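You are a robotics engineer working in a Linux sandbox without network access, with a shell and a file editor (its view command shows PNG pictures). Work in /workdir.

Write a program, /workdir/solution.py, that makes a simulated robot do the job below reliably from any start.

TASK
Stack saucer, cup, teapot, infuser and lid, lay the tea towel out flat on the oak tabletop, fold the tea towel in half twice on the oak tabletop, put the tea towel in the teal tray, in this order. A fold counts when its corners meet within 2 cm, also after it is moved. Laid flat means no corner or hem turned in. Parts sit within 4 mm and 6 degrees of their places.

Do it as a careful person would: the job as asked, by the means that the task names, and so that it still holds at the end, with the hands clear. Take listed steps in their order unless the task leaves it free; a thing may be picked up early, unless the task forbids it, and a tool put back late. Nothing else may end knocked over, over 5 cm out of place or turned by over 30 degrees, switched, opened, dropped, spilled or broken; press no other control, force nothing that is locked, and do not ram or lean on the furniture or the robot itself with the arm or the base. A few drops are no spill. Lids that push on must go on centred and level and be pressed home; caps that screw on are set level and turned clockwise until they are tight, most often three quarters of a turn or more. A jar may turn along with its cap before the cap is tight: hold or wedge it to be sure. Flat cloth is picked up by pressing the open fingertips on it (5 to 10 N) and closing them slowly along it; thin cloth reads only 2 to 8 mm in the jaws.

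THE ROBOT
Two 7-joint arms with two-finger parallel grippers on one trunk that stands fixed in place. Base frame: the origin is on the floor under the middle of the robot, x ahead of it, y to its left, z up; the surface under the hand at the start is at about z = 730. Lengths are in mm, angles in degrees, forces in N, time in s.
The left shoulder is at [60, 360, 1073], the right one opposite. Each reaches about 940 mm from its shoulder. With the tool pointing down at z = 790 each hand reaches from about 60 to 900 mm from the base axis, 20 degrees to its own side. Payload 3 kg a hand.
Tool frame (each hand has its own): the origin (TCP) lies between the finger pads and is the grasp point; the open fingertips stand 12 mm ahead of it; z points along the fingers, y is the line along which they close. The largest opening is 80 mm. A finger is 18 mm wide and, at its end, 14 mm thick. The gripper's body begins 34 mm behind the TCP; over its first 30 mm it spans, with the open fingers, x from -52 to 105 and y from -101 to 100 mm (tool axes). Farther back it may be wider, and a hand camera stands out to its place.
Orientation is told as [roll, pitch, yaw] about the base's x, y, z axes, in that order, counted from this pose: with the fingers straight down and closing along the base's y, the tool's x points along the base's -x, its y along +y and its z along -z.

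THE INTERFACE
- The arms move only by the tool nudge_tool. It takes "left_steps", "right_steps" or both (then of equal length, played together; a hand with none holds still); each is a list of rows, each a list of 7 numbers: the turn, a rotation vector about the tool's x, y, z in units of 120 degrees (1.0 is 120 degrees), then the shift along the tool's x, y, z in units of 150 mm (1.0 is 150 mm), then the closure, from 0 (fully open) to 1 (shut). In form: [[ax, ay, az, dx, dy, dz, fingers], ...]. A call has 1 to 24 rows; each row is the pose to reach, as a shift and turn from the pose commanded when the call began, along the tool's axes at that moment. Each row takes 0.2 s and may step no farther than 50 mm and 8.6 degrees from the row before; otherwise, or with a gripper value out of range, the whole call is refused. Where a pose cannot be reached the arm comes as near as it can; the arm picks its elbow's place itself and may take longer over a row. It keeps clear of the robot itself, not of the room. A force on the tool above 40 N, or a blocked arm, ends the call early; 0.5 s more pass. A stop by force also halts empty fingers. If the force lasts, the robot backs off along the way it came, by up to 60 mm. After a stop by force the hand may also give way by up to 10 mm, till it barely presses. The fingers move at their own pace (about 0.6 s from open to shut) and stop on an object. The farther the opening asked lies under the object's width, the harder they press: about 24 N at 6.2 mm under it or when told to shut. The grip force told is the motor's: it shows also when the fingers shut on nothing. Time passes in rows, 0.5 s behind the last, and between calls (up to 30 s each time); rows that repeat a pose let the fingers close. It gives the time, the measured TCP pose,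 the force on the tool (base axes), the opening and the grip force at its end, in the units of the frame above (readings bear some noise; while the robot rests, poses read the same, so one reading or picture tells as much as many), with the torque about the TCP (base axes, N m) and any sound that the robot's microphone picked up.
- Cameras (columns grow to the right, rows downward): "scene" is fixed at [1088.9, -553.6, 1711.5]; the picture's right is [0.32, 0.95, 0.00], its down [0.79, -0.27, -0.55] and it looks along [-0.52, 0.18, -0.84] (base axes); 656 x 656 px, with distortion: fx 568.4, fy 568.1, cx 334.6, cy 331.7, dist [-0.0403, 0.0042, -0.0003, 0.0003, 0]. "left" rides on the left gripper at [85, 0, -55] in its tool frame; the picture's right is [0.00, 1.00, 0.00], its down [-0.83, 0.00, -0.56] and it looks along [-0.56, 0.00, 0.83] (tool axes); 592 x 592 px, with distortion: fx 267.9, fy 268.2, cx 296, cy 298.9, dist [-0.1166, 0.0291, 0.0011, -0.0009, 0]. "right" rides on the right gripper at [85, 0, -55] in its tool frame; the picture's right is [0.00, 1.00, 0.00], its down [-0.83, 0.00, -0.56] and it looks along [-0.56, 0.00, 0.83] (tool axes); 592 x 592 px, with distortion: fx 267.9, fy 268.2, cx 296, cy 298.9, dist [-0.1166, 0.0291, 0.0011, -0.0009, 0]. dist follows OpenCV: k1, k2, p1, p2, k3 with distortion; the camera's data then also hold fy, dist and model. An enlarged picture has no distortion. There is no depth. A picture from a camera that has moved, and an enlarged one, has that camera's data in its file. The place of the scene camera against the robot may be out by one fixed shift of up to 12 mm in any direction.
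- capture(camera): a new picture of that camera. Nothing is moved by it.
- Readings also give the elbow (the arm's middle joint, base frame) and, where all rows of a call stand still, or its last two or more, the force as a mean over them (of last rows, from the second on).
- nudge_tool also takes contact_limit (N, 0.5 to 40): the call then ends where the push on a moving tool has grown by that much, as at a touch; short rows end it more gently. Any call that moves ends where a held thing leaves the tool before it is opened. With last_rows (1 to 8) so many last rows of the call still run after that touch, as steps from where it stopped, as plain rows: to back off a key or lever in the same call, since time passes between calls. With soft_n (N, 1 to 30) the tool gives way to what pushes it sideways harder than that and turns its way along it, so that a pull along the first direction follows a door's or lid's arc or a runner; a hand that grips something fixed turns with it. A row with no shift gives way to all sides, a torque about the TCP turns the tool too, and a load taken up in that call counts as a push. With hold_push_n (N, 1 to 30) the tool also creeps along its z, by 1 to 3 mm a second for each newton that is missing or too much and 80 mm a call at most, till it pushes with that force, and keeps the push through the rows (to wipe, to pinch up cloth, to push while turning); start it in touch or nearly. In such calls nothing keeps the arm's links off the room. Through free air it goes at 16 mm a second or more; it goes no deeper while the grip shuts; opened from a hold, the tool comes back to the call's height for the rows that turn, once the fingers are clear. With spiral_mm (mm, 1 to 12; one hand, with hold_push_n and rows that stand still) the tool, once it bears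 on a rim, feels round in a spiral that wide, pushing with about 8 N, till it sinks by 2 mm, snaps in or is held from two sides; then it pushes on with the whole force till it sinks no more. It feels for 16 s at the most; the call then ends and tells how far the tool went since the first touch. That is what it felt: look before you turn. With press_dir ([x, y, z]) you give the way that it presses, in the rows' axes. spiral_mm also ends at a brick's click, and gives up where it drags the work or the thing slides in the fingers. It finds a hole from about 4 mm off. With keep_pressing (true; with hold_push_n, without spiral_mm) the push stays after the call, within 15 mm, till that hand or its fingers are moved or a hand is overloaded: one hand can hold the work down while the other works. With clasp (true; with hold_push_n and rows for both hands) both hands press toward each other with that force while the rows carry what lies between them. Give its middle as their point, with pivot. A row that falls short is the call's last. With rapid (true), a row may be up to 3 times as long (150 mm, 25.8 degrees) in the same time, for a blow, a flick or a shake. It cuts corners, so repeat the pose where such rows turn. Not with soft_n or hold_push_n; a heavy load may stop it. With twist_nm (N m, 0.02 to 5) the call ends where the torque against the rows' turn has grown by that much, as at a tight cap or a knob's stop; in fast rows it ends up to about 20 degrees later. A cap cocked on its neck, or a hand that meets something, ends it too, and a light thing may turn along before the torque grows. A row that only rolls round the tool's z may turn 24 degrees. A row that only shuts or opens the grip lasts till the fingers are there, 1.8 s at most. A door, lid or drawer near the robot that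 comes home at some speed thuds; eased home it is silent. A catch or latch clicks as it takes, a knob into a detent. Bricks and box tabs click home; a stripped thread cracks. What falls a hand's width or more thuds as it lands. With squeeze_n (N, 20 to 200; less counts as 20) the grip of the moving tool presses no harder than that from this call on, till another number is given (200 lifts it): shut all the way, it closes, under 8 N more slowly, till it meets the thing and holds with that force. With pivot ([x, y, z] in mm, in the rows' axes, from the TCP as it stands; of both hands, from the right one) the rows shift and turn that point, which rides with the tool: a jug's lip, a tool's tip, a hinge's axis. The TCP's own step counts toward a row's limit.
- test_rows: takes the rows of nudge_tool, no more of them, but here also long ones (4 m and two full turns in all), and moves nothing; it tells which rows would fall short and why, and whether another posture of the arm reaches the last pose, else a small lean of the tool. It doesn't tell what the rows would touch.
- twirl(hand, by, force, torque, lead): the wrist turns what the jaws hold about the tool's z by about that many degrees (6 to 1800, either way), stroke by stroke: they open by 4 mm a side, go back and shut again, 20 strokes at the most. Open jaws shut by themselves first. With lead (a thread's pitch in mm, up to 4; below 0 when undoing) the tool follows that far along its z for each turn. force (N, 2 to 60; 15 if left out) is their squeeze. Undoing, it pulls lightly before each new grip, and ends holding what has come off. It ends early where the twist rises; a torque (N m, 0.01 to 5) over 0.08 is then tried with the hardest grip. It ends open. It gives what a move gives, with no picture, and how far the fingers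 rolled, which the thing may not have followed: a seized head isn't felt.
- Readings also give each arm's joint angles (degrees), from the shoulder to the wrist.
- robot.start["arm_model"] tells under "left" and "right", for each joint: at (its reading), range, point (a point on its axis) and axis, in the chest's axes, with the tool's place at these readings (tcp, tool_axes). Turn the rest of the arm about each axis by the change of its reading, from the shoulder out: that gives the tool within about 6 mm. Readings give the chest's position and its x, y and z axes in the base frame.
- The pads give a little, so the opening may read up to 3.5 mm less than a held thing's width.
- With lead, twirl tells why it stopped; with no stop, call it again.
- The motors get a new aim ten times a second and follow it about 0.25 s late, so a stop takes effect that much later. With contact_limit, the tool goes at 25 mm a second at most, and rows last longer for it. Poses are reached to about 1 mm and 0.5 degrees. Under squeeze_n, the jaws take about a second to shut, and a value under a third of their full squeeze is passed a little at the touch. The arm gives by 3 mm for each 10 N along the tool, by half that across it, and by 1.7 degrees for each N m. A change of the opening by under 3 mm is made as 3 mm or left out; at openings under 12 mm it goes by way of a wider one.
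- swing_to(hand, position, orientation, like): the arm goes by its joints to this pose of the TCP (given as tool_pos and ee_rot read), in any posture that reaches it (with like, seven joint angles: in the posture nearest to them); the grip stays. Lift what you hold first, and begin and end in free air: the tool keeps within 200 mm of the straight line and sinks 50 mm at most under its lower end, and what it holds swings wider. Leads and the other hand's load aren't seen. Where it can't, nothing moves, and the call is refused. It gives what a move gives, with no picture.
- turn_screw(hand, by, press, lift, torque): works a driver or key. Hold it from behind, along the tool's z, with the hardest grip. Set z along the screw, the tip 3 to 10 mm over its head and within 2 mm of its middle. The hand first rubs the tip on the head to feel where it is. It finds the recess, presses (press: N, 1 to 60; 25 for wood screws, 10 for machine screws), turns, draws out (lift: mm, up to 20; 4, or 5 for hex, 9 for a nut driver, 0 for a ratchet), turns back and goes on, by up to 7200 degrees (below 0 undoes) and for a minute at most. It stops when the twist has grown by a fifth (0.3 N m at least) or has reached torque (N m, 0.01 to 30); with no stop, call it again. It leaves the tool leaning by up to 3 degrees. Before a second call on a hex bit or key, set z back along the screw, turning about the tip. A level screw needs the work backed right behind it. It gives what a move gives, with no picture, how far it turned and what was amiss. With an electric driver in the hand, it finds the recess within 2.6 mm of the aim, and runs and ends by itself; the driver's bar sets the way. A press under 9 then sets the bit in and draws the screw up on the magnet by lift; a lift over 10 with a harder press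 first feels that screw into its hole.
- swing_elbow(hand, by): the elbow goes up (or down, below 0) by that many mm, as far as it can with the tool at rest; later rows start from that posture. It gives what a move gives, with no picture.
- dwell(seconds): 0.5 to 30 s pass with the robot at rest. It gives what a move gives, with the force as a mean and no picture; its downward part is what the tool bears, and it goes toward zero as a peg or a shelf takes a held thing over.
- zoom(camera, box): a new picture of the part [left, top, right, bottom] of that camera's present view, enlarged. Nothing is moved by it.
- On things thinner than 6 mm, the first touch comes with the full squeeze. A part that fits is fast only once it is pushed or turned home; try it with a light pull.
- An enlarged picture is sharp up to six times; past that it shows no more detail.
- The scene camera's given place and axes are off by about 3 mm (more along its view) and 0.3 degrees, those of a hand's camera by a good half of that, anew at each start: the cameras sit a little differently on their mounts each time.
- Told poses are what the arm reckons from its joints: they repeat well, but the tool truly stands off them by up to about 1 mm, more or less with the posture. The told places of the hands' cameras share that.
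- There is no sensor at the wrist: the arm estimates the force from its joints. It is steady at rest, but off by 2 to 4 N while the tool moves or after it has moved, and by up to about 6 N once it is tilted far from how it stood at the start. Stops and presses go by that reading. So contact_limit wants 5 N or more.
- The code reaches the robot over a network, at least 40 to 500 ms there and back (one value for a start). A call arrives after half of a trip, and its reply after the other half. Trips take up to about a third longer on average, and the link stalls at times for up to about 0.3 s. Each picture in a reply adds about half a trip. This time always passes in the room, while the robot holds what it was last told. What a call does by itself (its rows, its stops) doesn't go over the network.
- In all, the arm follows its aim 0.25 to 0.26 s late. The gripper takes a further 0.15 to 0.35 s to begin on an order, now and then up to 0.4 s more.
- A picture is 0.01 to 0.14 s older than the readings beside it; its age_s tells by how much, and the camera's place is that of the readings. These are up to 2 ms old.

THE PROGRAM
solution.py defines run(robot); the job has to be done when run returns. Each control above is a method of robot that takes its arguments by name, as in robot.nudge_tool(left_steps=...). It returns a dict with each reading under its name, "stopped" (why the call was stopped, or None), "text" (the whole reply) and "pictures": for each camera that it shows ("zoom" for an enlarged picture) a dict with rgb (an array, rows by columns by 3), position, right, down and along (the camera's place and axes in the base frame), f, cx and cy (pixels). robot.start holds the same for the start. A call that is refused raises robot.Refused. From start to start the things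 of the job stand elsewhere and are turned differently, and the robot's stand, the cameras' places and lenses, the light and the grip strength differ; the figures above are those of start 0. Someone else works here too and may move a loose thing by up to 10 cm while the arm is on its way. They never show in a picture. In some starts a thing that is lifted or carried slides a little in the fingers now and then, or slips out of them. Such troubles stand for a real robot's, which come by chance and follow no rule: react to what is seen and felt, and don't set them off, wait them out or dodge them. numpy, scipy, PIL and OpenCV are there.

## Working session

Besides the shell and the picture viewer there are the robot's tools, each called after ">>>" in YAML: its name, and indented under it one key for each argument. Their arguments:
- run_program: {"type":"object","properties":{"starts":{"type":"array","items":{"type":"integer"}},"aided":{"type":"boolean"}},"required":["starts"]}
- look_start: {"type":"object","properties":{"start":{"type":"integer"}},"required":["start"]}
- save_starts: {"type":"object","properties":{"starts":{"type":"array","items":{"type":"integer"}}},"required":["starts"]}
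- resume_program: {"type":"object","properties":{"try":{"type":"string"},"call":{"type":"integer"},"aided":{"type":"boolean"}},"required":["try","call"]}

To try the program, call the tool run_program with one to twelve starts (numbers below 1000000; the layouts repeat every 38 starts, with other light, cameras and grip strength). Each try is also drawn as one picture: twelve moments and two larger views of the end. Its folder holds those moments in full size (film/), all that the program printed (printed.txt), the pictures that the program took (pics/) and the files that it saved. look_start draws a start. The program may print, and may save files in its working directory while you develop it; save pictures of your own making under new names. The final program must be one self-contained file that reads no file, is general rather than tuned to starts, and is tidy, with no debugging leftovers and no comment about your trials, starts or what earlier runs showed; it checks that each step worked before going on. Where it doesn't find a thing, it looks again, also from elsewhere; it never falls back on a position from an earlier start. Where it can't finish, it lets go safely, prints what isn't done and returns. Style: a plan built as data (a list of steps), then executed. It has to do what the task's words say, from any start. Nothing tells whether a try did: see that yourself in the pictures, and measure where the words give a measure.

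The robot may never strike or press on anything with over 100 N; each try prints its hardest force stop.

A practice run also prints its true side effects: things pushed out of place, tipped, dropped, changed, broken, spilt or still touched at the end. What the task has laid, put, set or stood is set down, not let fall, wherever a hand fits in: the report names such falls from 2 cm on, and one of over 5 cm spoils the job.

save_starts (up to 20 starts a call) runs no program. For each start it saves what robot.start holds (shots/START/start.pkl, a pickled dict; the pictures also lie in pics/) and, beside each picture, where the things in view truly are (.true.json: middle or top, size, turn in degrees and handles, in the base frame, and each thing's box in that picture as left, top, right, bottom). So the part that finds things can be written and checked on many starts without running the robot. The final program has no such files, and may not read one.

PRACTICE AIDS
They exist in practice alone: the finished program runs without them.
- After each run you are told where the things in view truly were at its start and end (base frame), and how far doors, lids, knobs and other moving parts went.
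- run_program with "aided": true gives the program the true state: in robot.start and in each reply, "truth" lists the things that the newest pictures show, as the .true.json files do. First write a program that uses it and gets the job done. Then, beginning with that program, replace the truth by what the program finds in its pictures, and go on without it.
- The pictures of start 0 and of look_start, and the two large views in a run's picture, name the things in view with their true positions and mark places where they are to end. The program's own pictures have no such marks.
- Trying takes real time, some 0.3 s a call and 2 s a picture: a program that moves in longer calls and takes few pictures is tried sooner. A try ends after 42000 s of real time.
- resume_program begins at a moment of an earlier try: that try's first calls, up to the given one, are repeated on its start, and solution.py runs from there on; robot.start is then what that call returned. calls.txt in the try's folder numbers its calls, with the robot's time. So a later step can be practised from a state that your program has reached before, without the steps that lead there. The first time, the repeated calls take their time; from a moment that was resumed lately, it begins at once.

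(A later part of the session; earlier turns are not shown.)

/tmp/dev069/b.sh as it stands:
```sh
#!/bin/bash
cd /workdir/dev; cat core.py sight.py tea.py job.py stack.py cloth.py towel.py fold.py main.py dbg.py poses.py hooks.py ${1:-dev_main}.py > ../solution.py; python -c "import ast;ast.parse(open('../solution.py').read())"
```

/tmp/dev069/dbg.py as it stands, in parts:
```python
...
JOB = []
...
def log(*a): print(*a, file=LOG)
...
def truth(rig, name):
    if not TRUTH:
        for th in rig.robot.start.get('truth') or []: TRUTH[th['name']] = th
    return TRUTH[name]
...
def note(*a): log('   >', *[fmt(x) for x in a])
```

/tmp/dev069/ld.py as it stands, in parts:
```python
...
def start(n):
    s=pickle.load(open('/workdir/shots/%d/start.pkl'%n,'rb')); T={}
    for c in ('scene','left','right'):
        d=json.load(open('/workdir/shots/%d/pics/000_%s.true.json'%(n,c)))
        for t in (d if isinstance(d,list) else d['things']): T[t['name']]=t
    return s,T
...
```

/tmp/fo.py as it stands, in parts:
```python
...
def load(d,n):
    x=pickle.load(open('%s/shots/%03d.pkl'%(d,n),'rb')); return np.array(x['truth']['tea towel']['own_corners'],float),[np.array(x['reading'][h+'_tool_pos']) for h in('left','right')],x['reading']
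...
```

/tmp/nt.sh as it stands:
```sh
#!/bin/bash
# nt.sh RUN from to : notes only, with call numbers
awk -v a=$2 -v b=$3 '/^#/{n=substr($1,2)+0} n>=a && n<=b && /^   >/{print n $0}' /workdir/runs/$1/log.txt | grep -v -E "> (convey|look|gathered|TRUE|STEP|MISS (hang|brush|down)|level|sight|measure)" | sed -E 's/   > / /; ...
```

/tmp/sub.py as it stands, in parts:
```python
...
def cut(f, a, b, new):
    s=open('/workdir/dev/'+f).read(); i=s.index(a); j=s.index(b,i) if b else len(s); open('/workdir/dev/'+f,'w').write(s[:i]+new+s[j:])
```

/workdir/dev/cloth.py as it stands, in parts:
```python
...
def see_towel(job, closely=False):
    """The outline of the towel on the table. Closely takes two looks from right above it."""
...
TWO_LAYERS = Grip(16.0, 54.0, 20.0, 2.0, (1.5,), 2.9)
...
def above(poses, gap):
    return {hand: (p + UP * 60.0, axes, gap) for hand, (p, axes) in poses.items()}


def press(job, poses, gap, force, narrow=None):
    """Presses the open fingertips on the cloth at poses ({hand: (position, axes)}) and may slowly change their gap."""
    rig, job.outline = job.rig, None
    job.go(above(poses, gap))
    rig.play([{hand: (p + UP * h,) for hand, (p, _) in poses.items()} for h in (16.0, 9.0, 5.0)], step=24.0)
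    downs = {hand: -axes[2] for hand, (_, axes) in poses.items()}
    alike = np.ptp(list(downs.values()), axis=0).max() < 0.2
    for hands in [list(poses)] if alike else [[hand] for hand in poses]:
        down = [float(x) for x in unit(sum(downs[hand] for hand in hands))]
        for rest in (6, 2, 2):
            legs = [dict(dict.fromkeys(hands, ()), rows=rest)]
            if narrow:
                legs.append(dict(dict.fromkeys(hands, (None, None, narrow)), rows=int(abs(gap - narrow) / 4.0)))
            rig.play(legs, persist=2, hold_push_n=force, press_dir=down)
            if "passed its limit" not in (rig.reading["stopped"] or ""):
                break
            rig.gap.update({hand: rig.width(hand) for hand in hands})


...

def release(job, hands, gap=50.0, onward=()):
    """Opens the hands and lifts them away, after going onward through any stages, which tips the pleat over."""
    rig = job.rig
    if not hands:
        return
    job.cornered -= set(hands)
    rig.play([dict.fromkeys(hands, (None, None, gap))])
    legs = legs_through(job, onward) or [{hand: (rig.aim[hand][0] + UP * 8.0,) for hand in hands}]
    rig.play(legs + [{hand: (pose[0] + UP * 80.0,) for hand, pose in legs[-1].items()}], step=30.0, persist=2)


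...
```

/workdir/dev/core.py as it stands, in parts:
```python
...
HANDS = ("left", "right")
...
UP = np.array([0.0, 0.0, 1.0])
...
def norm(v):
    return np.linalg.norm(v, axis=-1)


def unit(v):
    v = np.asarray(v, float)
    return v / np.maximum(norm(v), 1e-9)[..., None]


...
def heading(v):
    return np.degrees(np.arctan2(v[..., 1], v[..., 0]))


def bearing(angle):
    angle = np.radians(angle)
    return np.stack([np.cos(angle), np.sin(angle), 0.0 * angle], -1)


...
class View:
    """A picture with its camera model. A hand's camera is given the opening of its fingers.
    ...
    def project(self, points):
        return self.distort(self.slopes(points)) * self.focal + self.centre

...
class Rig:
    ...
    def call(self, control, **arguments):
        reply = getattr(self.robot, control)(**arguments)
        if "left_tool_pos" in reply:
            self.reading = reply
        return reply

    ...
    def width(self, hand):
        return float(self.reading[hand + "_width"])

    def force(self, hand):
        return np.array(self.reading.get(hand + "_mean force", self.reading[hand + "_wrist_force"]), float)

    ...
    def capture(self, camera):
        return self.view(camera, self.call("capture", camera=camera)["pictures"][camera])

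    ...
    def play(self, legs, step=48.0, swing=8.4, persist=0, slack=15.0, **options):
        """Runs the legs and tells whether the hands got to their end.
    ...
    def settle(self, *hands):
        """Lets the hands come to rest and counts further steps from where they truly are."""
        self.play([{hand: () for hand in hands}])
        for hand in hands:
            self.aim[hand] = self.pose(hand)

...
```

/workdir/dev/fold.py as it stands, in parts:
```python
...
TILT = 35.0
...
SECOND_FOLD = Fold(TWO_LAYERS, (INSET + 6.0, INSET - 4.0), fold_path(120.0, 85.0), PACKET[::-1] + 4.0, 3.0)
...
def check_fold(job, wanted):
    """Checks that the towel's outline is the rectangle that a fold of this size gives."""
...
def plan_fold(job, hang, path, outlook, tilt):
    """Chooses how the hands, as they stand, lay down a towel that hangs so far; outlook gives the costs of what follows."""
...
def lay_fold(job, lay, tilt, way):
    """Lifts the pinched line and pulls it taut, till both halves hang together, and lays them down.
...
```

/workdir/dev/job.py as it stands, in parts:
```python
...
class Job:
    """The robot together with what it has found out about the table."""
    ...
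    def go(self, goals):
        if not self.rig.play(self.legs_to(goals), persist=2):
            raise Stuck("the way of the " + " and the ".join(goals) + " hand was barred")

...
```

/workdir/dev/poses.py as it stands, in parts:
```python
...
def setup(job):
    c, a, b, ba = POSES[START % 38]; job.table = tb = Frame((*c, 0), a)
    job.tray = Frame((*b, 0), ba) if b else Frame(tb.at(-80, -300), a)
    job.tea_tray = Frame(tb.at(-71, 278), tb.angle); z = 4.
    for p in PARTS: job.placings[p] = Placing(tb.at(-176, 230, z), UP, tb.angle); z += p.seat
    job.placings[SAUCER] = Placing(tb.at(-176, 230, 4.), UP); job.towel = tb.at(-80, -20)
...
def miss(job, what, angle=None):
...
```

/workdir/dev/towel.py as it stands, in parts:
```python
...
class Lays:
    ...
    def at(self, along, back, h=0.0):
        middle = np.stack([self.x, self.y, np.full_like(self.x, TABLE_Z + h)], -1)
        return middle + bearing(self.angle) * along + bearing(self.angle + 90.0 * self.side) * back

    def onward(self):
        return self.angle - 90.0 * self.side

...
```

```bash
cd /workdir; cat > /tmp/e.py <<'EOF'
import sys; sys.path.insert(0,'/tmp')
from sub import *
cut('cloth.py','def press(job, poses','def release(','''def touch_down(job, poses, gap):
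    """Brings the open fingertips to just above the cloth at poses ({hand: (position, axes)})."""
    job.outline = None
    job.go(above(poses, gap))
    job.rig.play([{hand: (p + UP * h,) for hand, (p, _) in poses.items()} for h in (16.0, 9.0, 5.0)], step=24.0)


def bear(job, hands, force, narrow=None):
    """Presses the fingertips on the cloth under them and may slowly change their gap."""
    rig = job.rig
    downs, gap = {hand: -rig.aim[hand][1][2] for hand in hands}, max(rig.gap[hand] for hand in hands)
    alike = np.ptp(list(downs.values()), axis=0).max() < 0.2
    for some in [list(hands)] if alike else [[hand] for hand in hands]:
        down = [float(x) for x in unit(sum(downs[hand] for hand in some))]
        for rest in (6, 2, 2):
            legs = [dict(dict.fromkeys(some, ()), rows=rest)]
            if narrow:
                legs.append(dict(dict.fromkeys(some, (None, None, narrow)), rows=int(abs(gap - narrow) / 4.0)))
            rig.play(legs, persist=2, hold_push_n=force, press_dir=down)
            if "passed its limit" not in (rig.reading["stopped"] or ""):
                break
            rig.gap.update({hand: rig.width(hand) for hand in some})


def press(job, poses, gap, force, narrow=None):
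    touch_down(job, poses, gap)
    bear(job, poses, force, narrow)


def gather(job, hands, grip):
    """Gathers pleats under the fingertips, takes the pressure off and closes on them. Tells whether every hand has one."""
    rig = job.rig
    job.cornered -= set(hands)
    bear(job, hands, grip.push, grip.narrow)
    note('gathered', 'towel')
    rig.settle(*hands)
    rises = {hand: grip.rise + 0.4 * np.clip(rig.force(hand)[2], 0.0, grip.push) for hand in hands}
    rig.play([dict({hand: (rig.aim[hand][0] + UP * rise,) for hand, rise in rises.items()}, rows=2)], persist=1)
    rig.settle(*hands)
    for gap in grip.shut:
        rig.play([dict(dict.fromkeys(hands, (None, None, gap)), rows=3 if gap == grip.shut[0] else 1), dict.fromkeys(hands, ())], persist=2)
        note('pinch', gap, [(rig.width(hand), rig.reading[hand + '_finger_force']) for hand in hands], 'towel')
        if all(rig.reading[hand + "_finger_force"] > 3.0 for hand in hands):
            break
    return all(grip.least < rig.width(hand) < grip.most for hand in hands)


def pinch(job, poses, grip):
    touch_down(job, poses, grip.gap)
    return gather(job, poses, grip)


''')
EOF
python /tmp/e.py; cat /tmp/sub.py; grep -n "^def release" dev/cloth.py
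cat > dev/e42.py <<'EOF'

RUN = int(re.search(r'(\d+)_start', os.getcwd()).group(1))
def shot(job):
    x, y = np.clip(View(job.rig.robot.start['pictures']['scene']).project(np.array(truth(job.rig, 'tea towel')['centre'], float)), 85, 570)
    job.rig.call('zoom', camera='scene', box=[int(x - 60), int(y - 60), int(x + 60), int(y + 60)])
def run(robot):
    try:
        job = Job(robot); JOB.append(job); setup(job); rig = job.rig
        rig.gap = dict(left=54.0, right=54.0)
        poses = {h: (rig.aim[h][0] - UP * 60.0, rig.aim[h][1]) for h in HANDS}
        C = np.array(truth(rig, 'tea towel')['own_corners'], float).mean(0)
        hem, cre = sorted(HANDS, key=lambda h: norm(poses[h][0] - C))
        job.crease = heading(poses[cre][0] - poses[hem][0])
        pinned, h, push = [(False, 60.0, 9.0), (True, 50.0, 9.0), (False, 90.0, 9.0), (False, 30.0, 9.0), (True, 50.0, 16.0)][(RUN - 73) % 5]
        note('VARIANT', pinned, h, push)
        grip = replace(TWO_LAYERS, push=push)
        lay, tilt = plan_fold(job, SECOND_FOLD.size[0], SECOND_FOLD.path, partial(boarding_cost, job), TILT)
        miss(job, 'before')
        pinch(job, {cre: poses[cre]}, TWO_LAYERS); miss(job, 'crease')
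        if pinned: touch_down(job, {hem: poses[hem]}, grip.gap); bear(job, [hem], 5.0)
        p = rig.aim[cre][0]; toward = -bearing(job.crease)
        rig.play([{cre: (p + UP * h + toward * (180.0 - np.sqrt(180.0 ** 2 - h ** 2)),)}], step=20.0, persist=2)
        miss(job, 'tent'); rig.capture(hem)
        if not pinned: touch_down(job, {hem: poses[hem]}, grip.gap)
        gather(job, [hem], grip); miss(job, 'hem')
        rig.play([{cre: (p + UP * 20.0,), hem: (rig.aim[hem][0] + UP * 20.0,)}], step=20.0, persist=2)
        job.crease = float(lay.onward())
        lay_fold(job, lay, tilt, SECOND_FOLD)
        job.towel = lay.at(0.0, 55.0)
        job.outline = see_towel(job, closely=True)
        check_fold(job, SECOND_FOLD.size)
    except Exception:
        import traceback; log(traceback.format_exc())
EOF
bash dev/b.sh e42
```

```text
def sub(f, old, new):
    s=open('/workdir/dev/'+f).read(); assert s.count(old)==1,(f,old,s.count(old)); open('/workdir/dev/'+f,'w').write(s.replace(old,new))
def cut(f, a, b, new):
    s=open('/workdir/dev/'+f).read(); i=s.index(a); j=s.index(b,i) if b else len(s); open('/workdir/dev/'+f,'w').write(s[:i]+new+s[j:])
448:def release(job, hands, gap=50.0, onward=()):
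```

>>> resume_program:
  try: "072_start620"
  call: 296
  aided: true

```text
start 620: the program ran to its end; ended at 546 s after 29 calls; force stops 0; side effects: none; picture: runs/073_start620/film.png
truly, at the start (base frame, mm): blue-rimmed saucer middle [392.0, 152.0, 741.0], turned -45.0 degrees; wide teacup middle [488.0, 248.0, 759.0], turned 135.0 degrees; little teapot middle [496.0, 364.0, 770.0], turned -45.0 degrees; tea infuser middle [355.0, 288.0, 758.0], turned -45.0 degrees; teapot lid middle [293.0, 227.0, 748.0], turned -45.0 degrees; tea towel middle [610.0, 62.0, 748.0], its own corners [[541.0, 33.0, 731.0], [546.0, -38.0, 731.0], [641.0, -14.0, 759.0], [624.0, 179.0, 752.0]], 24% lying open; oak tabletop top [680.0, 114.0, 730.0], turned -45.0 degrees; basket top [817.0, -166.0, 734.0], turned -47.0 degrees; wooden tea tray middle [433.0, 260.0, 737.0], turned -45.0 degrees; teal tray middle [817.0, -166.0, 747.0], turned -47.0 degrees; coffee mill drawer middle [811.0, 589.0, 944.0], slid to -0.0 (shut 0.0, open 70.0); coffee mill middle [792.0, 608.0, 982.0], turned 45.0 degrees
truly, at the end (base frame, mm): blue-rimmed saucer middle [392.0, 152.0, 741.0], turned -45.0 degrees; wide teacup middle [383.0, 141.0, 764.0], turned -135.0 degrees; little teapot middle [392.0, 150.0, 817.0], turned 47.0 degrees; tea infuser middle [390.0, 151.0, 837.0], turned -46.0 degrees; teapot lid middle [390.0, 151.0, 869.0], turned -93.0 degrees; tea towel middle [666.0, 4.0, 734.0], its own corners [[700.0, -101.0, 731.0], [706.0, -103.0, 735.0], [693.0, -109.0, 732.0], [692.0, -103.0, 731.0]], 26% lying open; oak tabletop top [680.0, 114.0, 730.0], turned -45.0 degrees; basket top [817.0, -166.0, 734.0], turned -47.0 degrees;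 pepper mill middle [594.0, 750.0, 960.0], turned 45.0 degrees; pepper mill crank middle [619.0, 774.0, 1044.0], turned to 0.0 degrees (shut 0.0, open 360.0); teal tray middle [817.0, -166.0, 747.0], turned -47.0 degrees
truly, parts that move: coffee mill drawer slides from 0 (shut) to 70 (open) mm: -0 at the start, -0 to -0 on the way, -0 at the end; pepper mill crank turns from 0 (shut) to 360 (open) degrees: 0 at the start, 0 to 0 on the way, 0 at the end; coffee mill crank turns from 0 (shut) to 360 (open) degrees: -0 at the start, -0 to -0 on the way, -0 at the end
```

```bash
cd /workdir; cat > /tmp/xs.sh <<'EOF'
#!/bin/bash
for r in "$@"; do for f in /workdir/runs/${r}_start*/log.txt; do echo "== $r"; awk '/^#/{n=substr($1,2)+0} /^   >|Trace|Error|Failed/{print n $0}' $f | grep -v -E "> (convey|look|gathered|towel|reach|choose|tilt|STEP)" | sed -E 's/   > (MISS )?/ /; s/, /,/g; s/TRUE.*//; s/ t [0-9.]+$//; s/([0-9]\.[0-9])0/\1/g' | cut -c1-${W:-150}; done; done
EOF
bash /tmp/xs.sh 073; ls runs/073_start620/shots | grep png | tr '\n' ' '
```

```text
== 073
 VARIANT False 60.0 9.0
 before [[-3,-138,5],[-1,135,1],[3,139,1],[2,-137,1]] f1 [7,6] max 277 top 13 w []
8 pinch 1.5 ((4.0 36.7)) 
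8 crease [[-2,-138,6],[-2,135,1],[3,139,1],[1,-136,1]] f1 [6,6] max 276 top 19 w [4.0]
9 tent [[-3,-135,6],[-1,132,1],[4,136,1],[0,-133,1]] f1 [6,6] max 270 top 78 w [3.8]
17 pinch 1.5 ((6.5 6.2)) 
17 hem [[0,-115,6],[-4,107,2],[1,121,1],[3,-113,1]] f1 [6,15] max 236 top 78 w [3.8,6.5]
20 down [[3,2,1],[9,-5,4],[-8,-1,3],[-4,4,1]] f1 [8,17] max 17 top 34 w [3.8,4.8]
29 
29 fold [-88.8,-66.4,2.0] [-89.1,-66.2,0.0] 5.59 [142.7,197.9] [5.9,2.9,1.9,3.4] 3.58 1.02 199.69 
29 fold [[4,1,1],[7,-5,5],[-7,0,2],[-3,5,1]] f1 [8,15] max 14 top 19 w []
010.png 027.png 029.png 
```

>>> resume_program:
  try: "072_start620"
  call: 296
  aided: true

```text
start 620: the program ran to its end; ended at 551 s after 30 calls; force stops 0; side effects: none; picture: runs/074_start620/film.png
truly, at the start (base frame, mm): blue-rimmed saucer middle [392.0, 152.0, 741.0], turned -45.0 degrees; wide teacup middle [488.0, 248.0, 759.0], turned 135.0 degrees; little teapot middle [496.0, 364.0, 770.0], turned -45.0 degrees; tea infuser middle [355.0, 288.0, 758.0], turned -45.0 degrees; teapot lid middle [293.0, 227.0, 748.0], turned -45.0 degrees; tea towel middle [610.0, 62.0, 748.0], its own corners [[541.0, 33.0, 731.0], [546.0, -38.0, 731.0], [641.0, -14.0, 759.0], [624.0, 179.0, 752.0]], 24% lying open; oak tabletop top [680.0, 114.0, 730.0], turned -45.0 degrees; basket top [817.0, -166.0, 734.0], turned -47.0 degrees; wooden tea tray middle [433.0, 260.0, 737.0], turned -45.0 degrees; teal tray middle [817.0, -166.0, 747.0], turned -47.0 degrees; coffee mill drawer middle [811.0, 589.0, 944.0], slid to -0.0 (shut 0.0, open 70.0); coffee mill middle [792.0, 608.0, 982.0], turned 45.0 degrees
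truly, at the end (base frame, mm): blue-rimmed saucer middle [392.0, 152.0, 741.0], turned -45.0 degrees; wide teacup middle [383.0, 141.0, 764.0], turned -135.0 degrees; little teapot middle [392.0, 150.0, 817.0], turned 47.0 degrees; tea infuser middle [390.0, 151.0, 837.0], turned -46.0 degrees; teapot lid middle [390.0, 151.0, 869.0], turned -93.0 degrees; tea towel middle [659.0, 5.0, 735.0], its own corners [[694.0, -100.0, 731.0], [692.0, -106.0, 734.0], [680.0, -110.0, 732.0], [678.0, -104.0, 731.0]], 27% lying open; oak tabletop top [680.0, 114.0, 730.0], turned -45.0 degrees; basket top [817.0, -166.0, 734.0], turned -47.0 degrees; pepper mill middle [594.0, 750.0, 960.0], turned 45.0 degrees; pepper mill crank middle [619.0, 774.0, 1044.0], turned to 0.0 degrees (shut 0.0, open 360.0); teal tray middle [817.0, -166.0, 747.0], turned -47.0 degrees
truly, parts that move: coffee mill drawer slides from 0 (shut) to 70 (open) mm: -0 at the start, -0 to -0 on the way, -0 at the end; pepper mill crank turns from 0 (shut) to 360 (open) degrees: 0 at the start, 0 to 0 on the way, 0 at the end
```

>>> resume_program:
  try: "072_start620"
  call: 296
  aided: true

```text
start 620: the program ran to its end; ended at 540 s after 29 calls; force stops 0; side effects: none; picture: runs/075_start620/film.png
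truly, at the start (base frame, mm): blue-rimmed saucer middle [392.0, 152.0, 741.0], turned -45.0 degrees; wide teacup middle [488.0, 248.0, 759.0], turned 135.0 degrees; little teapot middle [496.0, 364.0, 770.0], turned -45.0 degrees; tea infuser middle [355.0, 288.0, 758.0], turned -45.0 degrees; teapot lid middle [293.0, 227.0, 748.0], turned -45.0 degrees; tea towel middle [610.0, 62.0, 748.0], its own corners [[541.0, 33.0, 731.0], [546.0, -38.0, 731.0], [641.0, -14.0, 759.0], [624.0, 179.0, 752.0]], 24% lying open; oak tabletop top [680.0, 114.0, 730.0], turned -45.0 degrees; basket top [817.0, -166.0, 734.0], turned -47.0 degrees; wooden tea tray middle [433.0, 260.0, 737.0], turned -45.0 degrees; teal tray middle [817.0, -166.0, 747.0], turned -47.0 degrees; coffee mill drawer middle [811.0, 589.0, 944.0], slid to -0.0 (shut 0.0, open 70.0); coffee mill middle [792.0, 608.0, 982.0], turned 45.0 degrees
truly, at the end (base frame, mm): blue-rimmed saucer middle [392.0, 152.0, 741.0], turned -45.0 degrees; wide teacup middle [383.0, 141.0, 764.0], turned -135.0 degrees; little teapot middle [392.0, 150.0, 817.0], turned 47.0 degrees; tea infuser middle [390.0, 151.0, 837.0], turned -46.0 degrees; teapot lid middle [390.0, 151.0, 869.0], turned -93.0 degrees; tea towel middle [664.0, 10.0, 735.0], its own corners [[695.0, -98.0, 731.0], [699.0, -94.0, 735.0], [686.0, -104.0, 733.0], [688.0, -102.0, 731.0]], 26% lying open; oak tabletop top [680.0, 114.0, 730.0], turned -45.0 degrees; basket top [817.0, -166.0, 734.0], turned -47.0 degrees; pepper mill middle [594.0, 750.0, 960.0], turned 45.0 degrees; pepper mill crank middle [619.0, 774.0, 1044.0], turned to 0.0 degrees (shut 0.0, open 360.0); teal tray middle [817.0, -166.0, 747.0], turned -47.0 degrees
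truly, parts that move: coffee mill drawer slides from 0 (shut) to 70 (open) mm: -0 at the start, -0 to -0 on the way, -0 at the end; pepper mill crank turns from 0 (shut) to 360 (open) degrees: 0 at the start, 0 to 0 on the way, 0 at the end
```

```bash
cd /workdir; bash /tmp/xs.sh 074 075; python - <<'EOF'
import cv2,glob,numpy as np
ims=[cv2.imread(sorted(glob.glob('/workdir/runs/%s_start620/shots/*.png'%r))[0]) for r in ('073','074','075')]
cv2.imwrite('/workdir/view/a.png',np.hstack([cv2.resize(i,(450,450)) for i in ims]))
EOF
```

```text
== 074
 VARIANT True 50.0 9.0
 before [[-3,-138,5],[-1,135,1],[3,139,1],[2,-137,1]] f1 [7,6] max 277 top 13 w []
8 pinch 1.5 ((2.2 34.6)) 
8 crease [[-2,-137,6],[-1,134,1],[2,137,1],[0,-134,1]] f1 [6,4] max 274 top 19 w [2.2]
12 tent [[-1,-138,6],[-2,135,2],[1,136,1],[1,-133,1]] f1 [7,3] max 273 top 68 w [2.2]
18 pinch 1.5 ((7.0 5.2)) 
18 hem [[-1,-122,6],[-1,118,1],[1,120,1],[0,-117,1]] f1 [7,3] max 242 top 68 w [2.2,7.0]
21 down [[9,-2,1],[4,-5,4],[-7,0,2],[-5,7,1]] f1 [16,13] max 16 top 32 w [2.2,4.2]
30 
30 fold [-90.9,-63.7,2.0] [-91.3,-63.0,0.0] 2.12 [147.6,199.6] [9.0,7.5,1.3,6.9] 6.16 1.05 199.56 
30 fold [[9,-2,1],[4,-5,4],[-8,1,2],[-5,6,1]] f1 [16,13] max 17 top 26 w []
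== 075
 VARIANT False 90.0 9.0
 before [[-3,-138,5],[-1,135,1],[3,139,1],[2,-137,1]] f1 [7,6] max 277 top 13 w []
8 pinch 1.5 ((2.2 37.2)) 
8 crease [[-2,-138,6],[0,134,1],[3,137,1],[-1,-133,1]] f1 [7,4] max 274 top 19 w [2.2]
9 tent [[-2,-134,3],[-1,130,2],[3,135,1],[0,-131,1]] f1 [4,7] max 269 top 108 w [2.2]
17 pinch 1.5 ((3.5 37.0)) 
17 hem [[-3,-121,3],[0,117,2],[4,122,1],[-1,-119,1]] f1 [4,6] max 242 top 108 w [2.2,3.5]
20 down [[5,1,1],[7,-3,5],[-10,-1,2],[-2,4,1]] f1 [8,17] max 17 top 32 w [2.2,3.0]
29 
29 fold [-84.8,-61.1,2.0] [-84.5,-60.2,0.0] 1.45 [144.2,194.5] [4.6,7.2,5.7,8.5] 7.0 0.99 198.24 
29 fold [[3,-1,1],[9,-1,5],[-7,1,3],[-5,1,1]] f1 [8,17] max 16 top 22 w []
```

View /workdir/view/a.png

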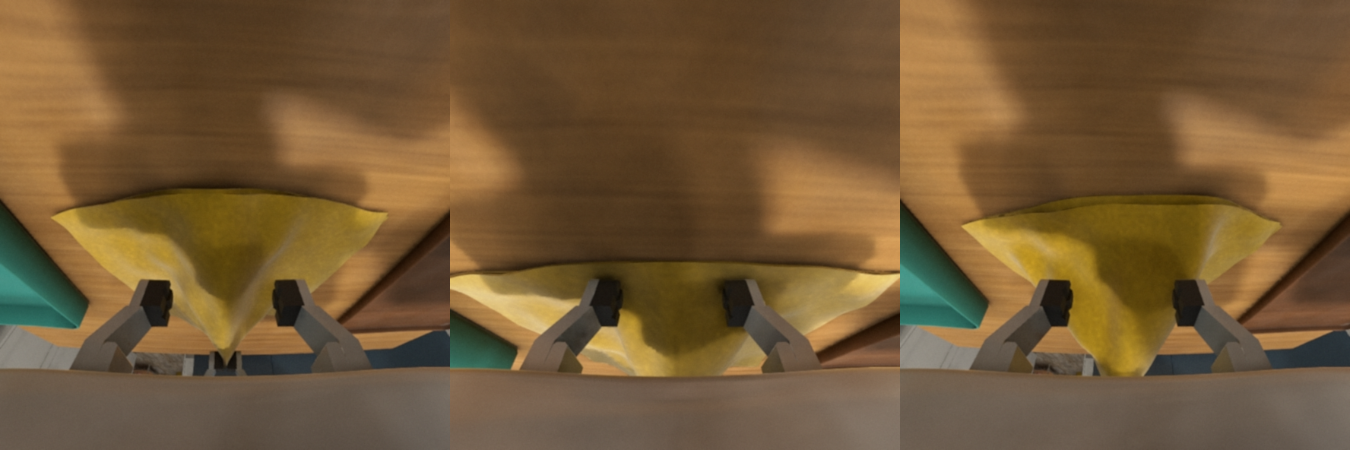

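```bash
cd /workdir; python - <<'EOF'
import pickle,glob
last=None
for f in sorted(glob.glob('/workdir/runs/072_start620/shots/*.pkl')):
    t=pickle.load(open(f,'rb'))['truth']; c=(t['basket'].get('centre') or t['basket'].get('top'),t['basket'].get('yaw'))
    if c!=last: print(f[-7:-4],c); last=c
EOF
bash /tmp/nt.sh 072_start620 522 690 170
```

```text
005 ([817.0, -166.0, 734.0], -47.0)
602 ([757.0, -33.0, 778.0], 45.0)
611 ([666.0, 105.0, 1662.0], 3.0)
613 ([667.0, 105.0, 1662.0], 3.0)
631 ([592.0, -129.0, 736.0], 0.0)
642 ([603.0, -116.0, 734.0], -6.0)
688 ([598.0, -85.0, 734.0], -7.0)
708 ([598.0, -84.0, 734.0], -7.0)
768 ([595.0, -83.0, 763.0], -7.0)
779 ([599.0, -78.0, 734.0], -6.0)
889 ([599.0, -80.0, 734.0], -6.0)
522 MISS fold [[-8,3,1],[-7,2,2],[8,-8,2],[7,3,1]] f1 [15,17] max 19 top 21 w [] t 886.4
522 FAILED fold the tea towel in half again the towel's edges do not meet 886.40
522 reach 0 31 ((r [-57,20] -82 0))
531 pinch 0 ((2 37)) TRUE[[-141,-170,1],[-145,-161,4],[-132,-168,5],[-127,-171,1]] 0.26
531 station right 0 9 [-80,-20,390]
542 lowest [589,172,1272] LOW0[664,82,1332] next+51 True length 333.65
549 lowest [664,81,1336] LOW0[665,81,1332] next+51 True length 244.00
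553 air 0 3 l:c0@22 r:c2@157 sides[58,51,75,83] 
554 choose hand the towel over 7 198 0 ((l [-18,92,630] -109) (r [-101,-132,630] 70))
558 station left 0 4 [-120,-20,345]
567 lowest [588,4,1070] LOW2[587,8,1070] next+107 True length 461.00
571 air 0 3 l:c0@21 r:c2@15 sides[246,247,113,373] 
572 trail cost (3 24) (left right) 0.00
572 choose trail the towel 3 15 0 ((l [52,14,62] -120) (r [-172,-374,62] 60))
575 stretch 464 TRUE[[-157,163,290],[-241,-12,110],[-401,-268,279],[-323,-113,101]] 0.17
575 crown l:c0@23 r:c2@15 sides[264,346,249,372] left -1.0
583 tips ([-249,-191,0] [-144,-10,0]) (([-153,-237] 113 34) ([-138,-241] 65 19) ([-171,-328] 81 93) ([-112,-331] 129 81) ([8,-121] 78 11) ([49,6] 92 15) ([-124,-83] 103 4
583 reach 0 100 ((r [-163,-203] 15 0))
591 pinch 0 ((4 36)) TRUE[[69,34,74],[-129,-80,7],[-145,-329,13],[-184,-208,6]] 0.3
591 trail cost (117 60) (right) -1.0
592 choose trail the towel 65 15 0 ((l [-307,71,62] -75) (r [-132,-231,62] 90))
595 stretch 327 TRUE[[-56,223,327],[29,79,129],[165,-76,358],[121,-98,302]] 0.22
595 longedge l:c0@22 r:c3@25 sides[259,308,74,367] right 1.0
602 tips ([60,-125,0]) (([-225,-169] 12 25) ([-202,-283] 46 39) ([-76,-250] 72 26) ([-87,-158] 111 36) ([-202,-114] 30 28)) TRUE[[-328,53,-40],[-209,-86,1],[-52,-196,56],
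602 FAILED  the towel's next corner did not show 1013.30
604 station right 0 9 [-80,-20,390]
615 lowest [596,83,1135] LOW1[595,83,1132] next+84 True length 443.91
619 air 0 2 l:c1@22 r:c3@25 sides[108,282,173,360] 
620 trail cost (31 84) (left) -1.0
620 choose trail the towel 18 20 0 ((l [-20,239,62] -165) (r [-339,-79,62] 45))
623 stretch 480 TRUE[[74,-59,71],[188,77,276],[-94,-136,141],[-187,-281,262]] 0.29
623 crown l:c1@21 r:c3@23 sides[271,378,211,392] left 1.0
631 tips ([-142,-106,0] [6,42,0]) (([-297,-17] 55 86) ([-174,2] 130 67) ([23,17] 95 45) ([16,291] 30 30) ([-24,289] 118 27) ([-70,280] 133 46) ([-245,125] 49 15) ([-276,9
631 FAILED  the towel's next corner did not show 1063.00
635 station left 0 4 [-120,-20,345]
646 lowest [637,-87,1095] LOW3[635,-34,1089] next+111 True length 448.04
650 air 0 0 l:c1@23 r:c3@61 sides[242,316,140,197] 
651 FAILED  the hanging corner was not gripped 1096.70
653 station left 0 4 [-120,-20,345]
663 lowest [625,-12,1061] LOW3[623,-26,1065] next+105 False length 470.07
670 lowest [657,19,1016] LOW3[624,-26,1065] next+105 False length 516.98
674 air 0 0 l:c1@23 r:c3@64 sides[258,374,133,263] 
675 FAILED  the hanging corner was not gripped 1133.50
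680 choose set the towel down 2 69 0 ((l [-159,-19,35] 140))
```

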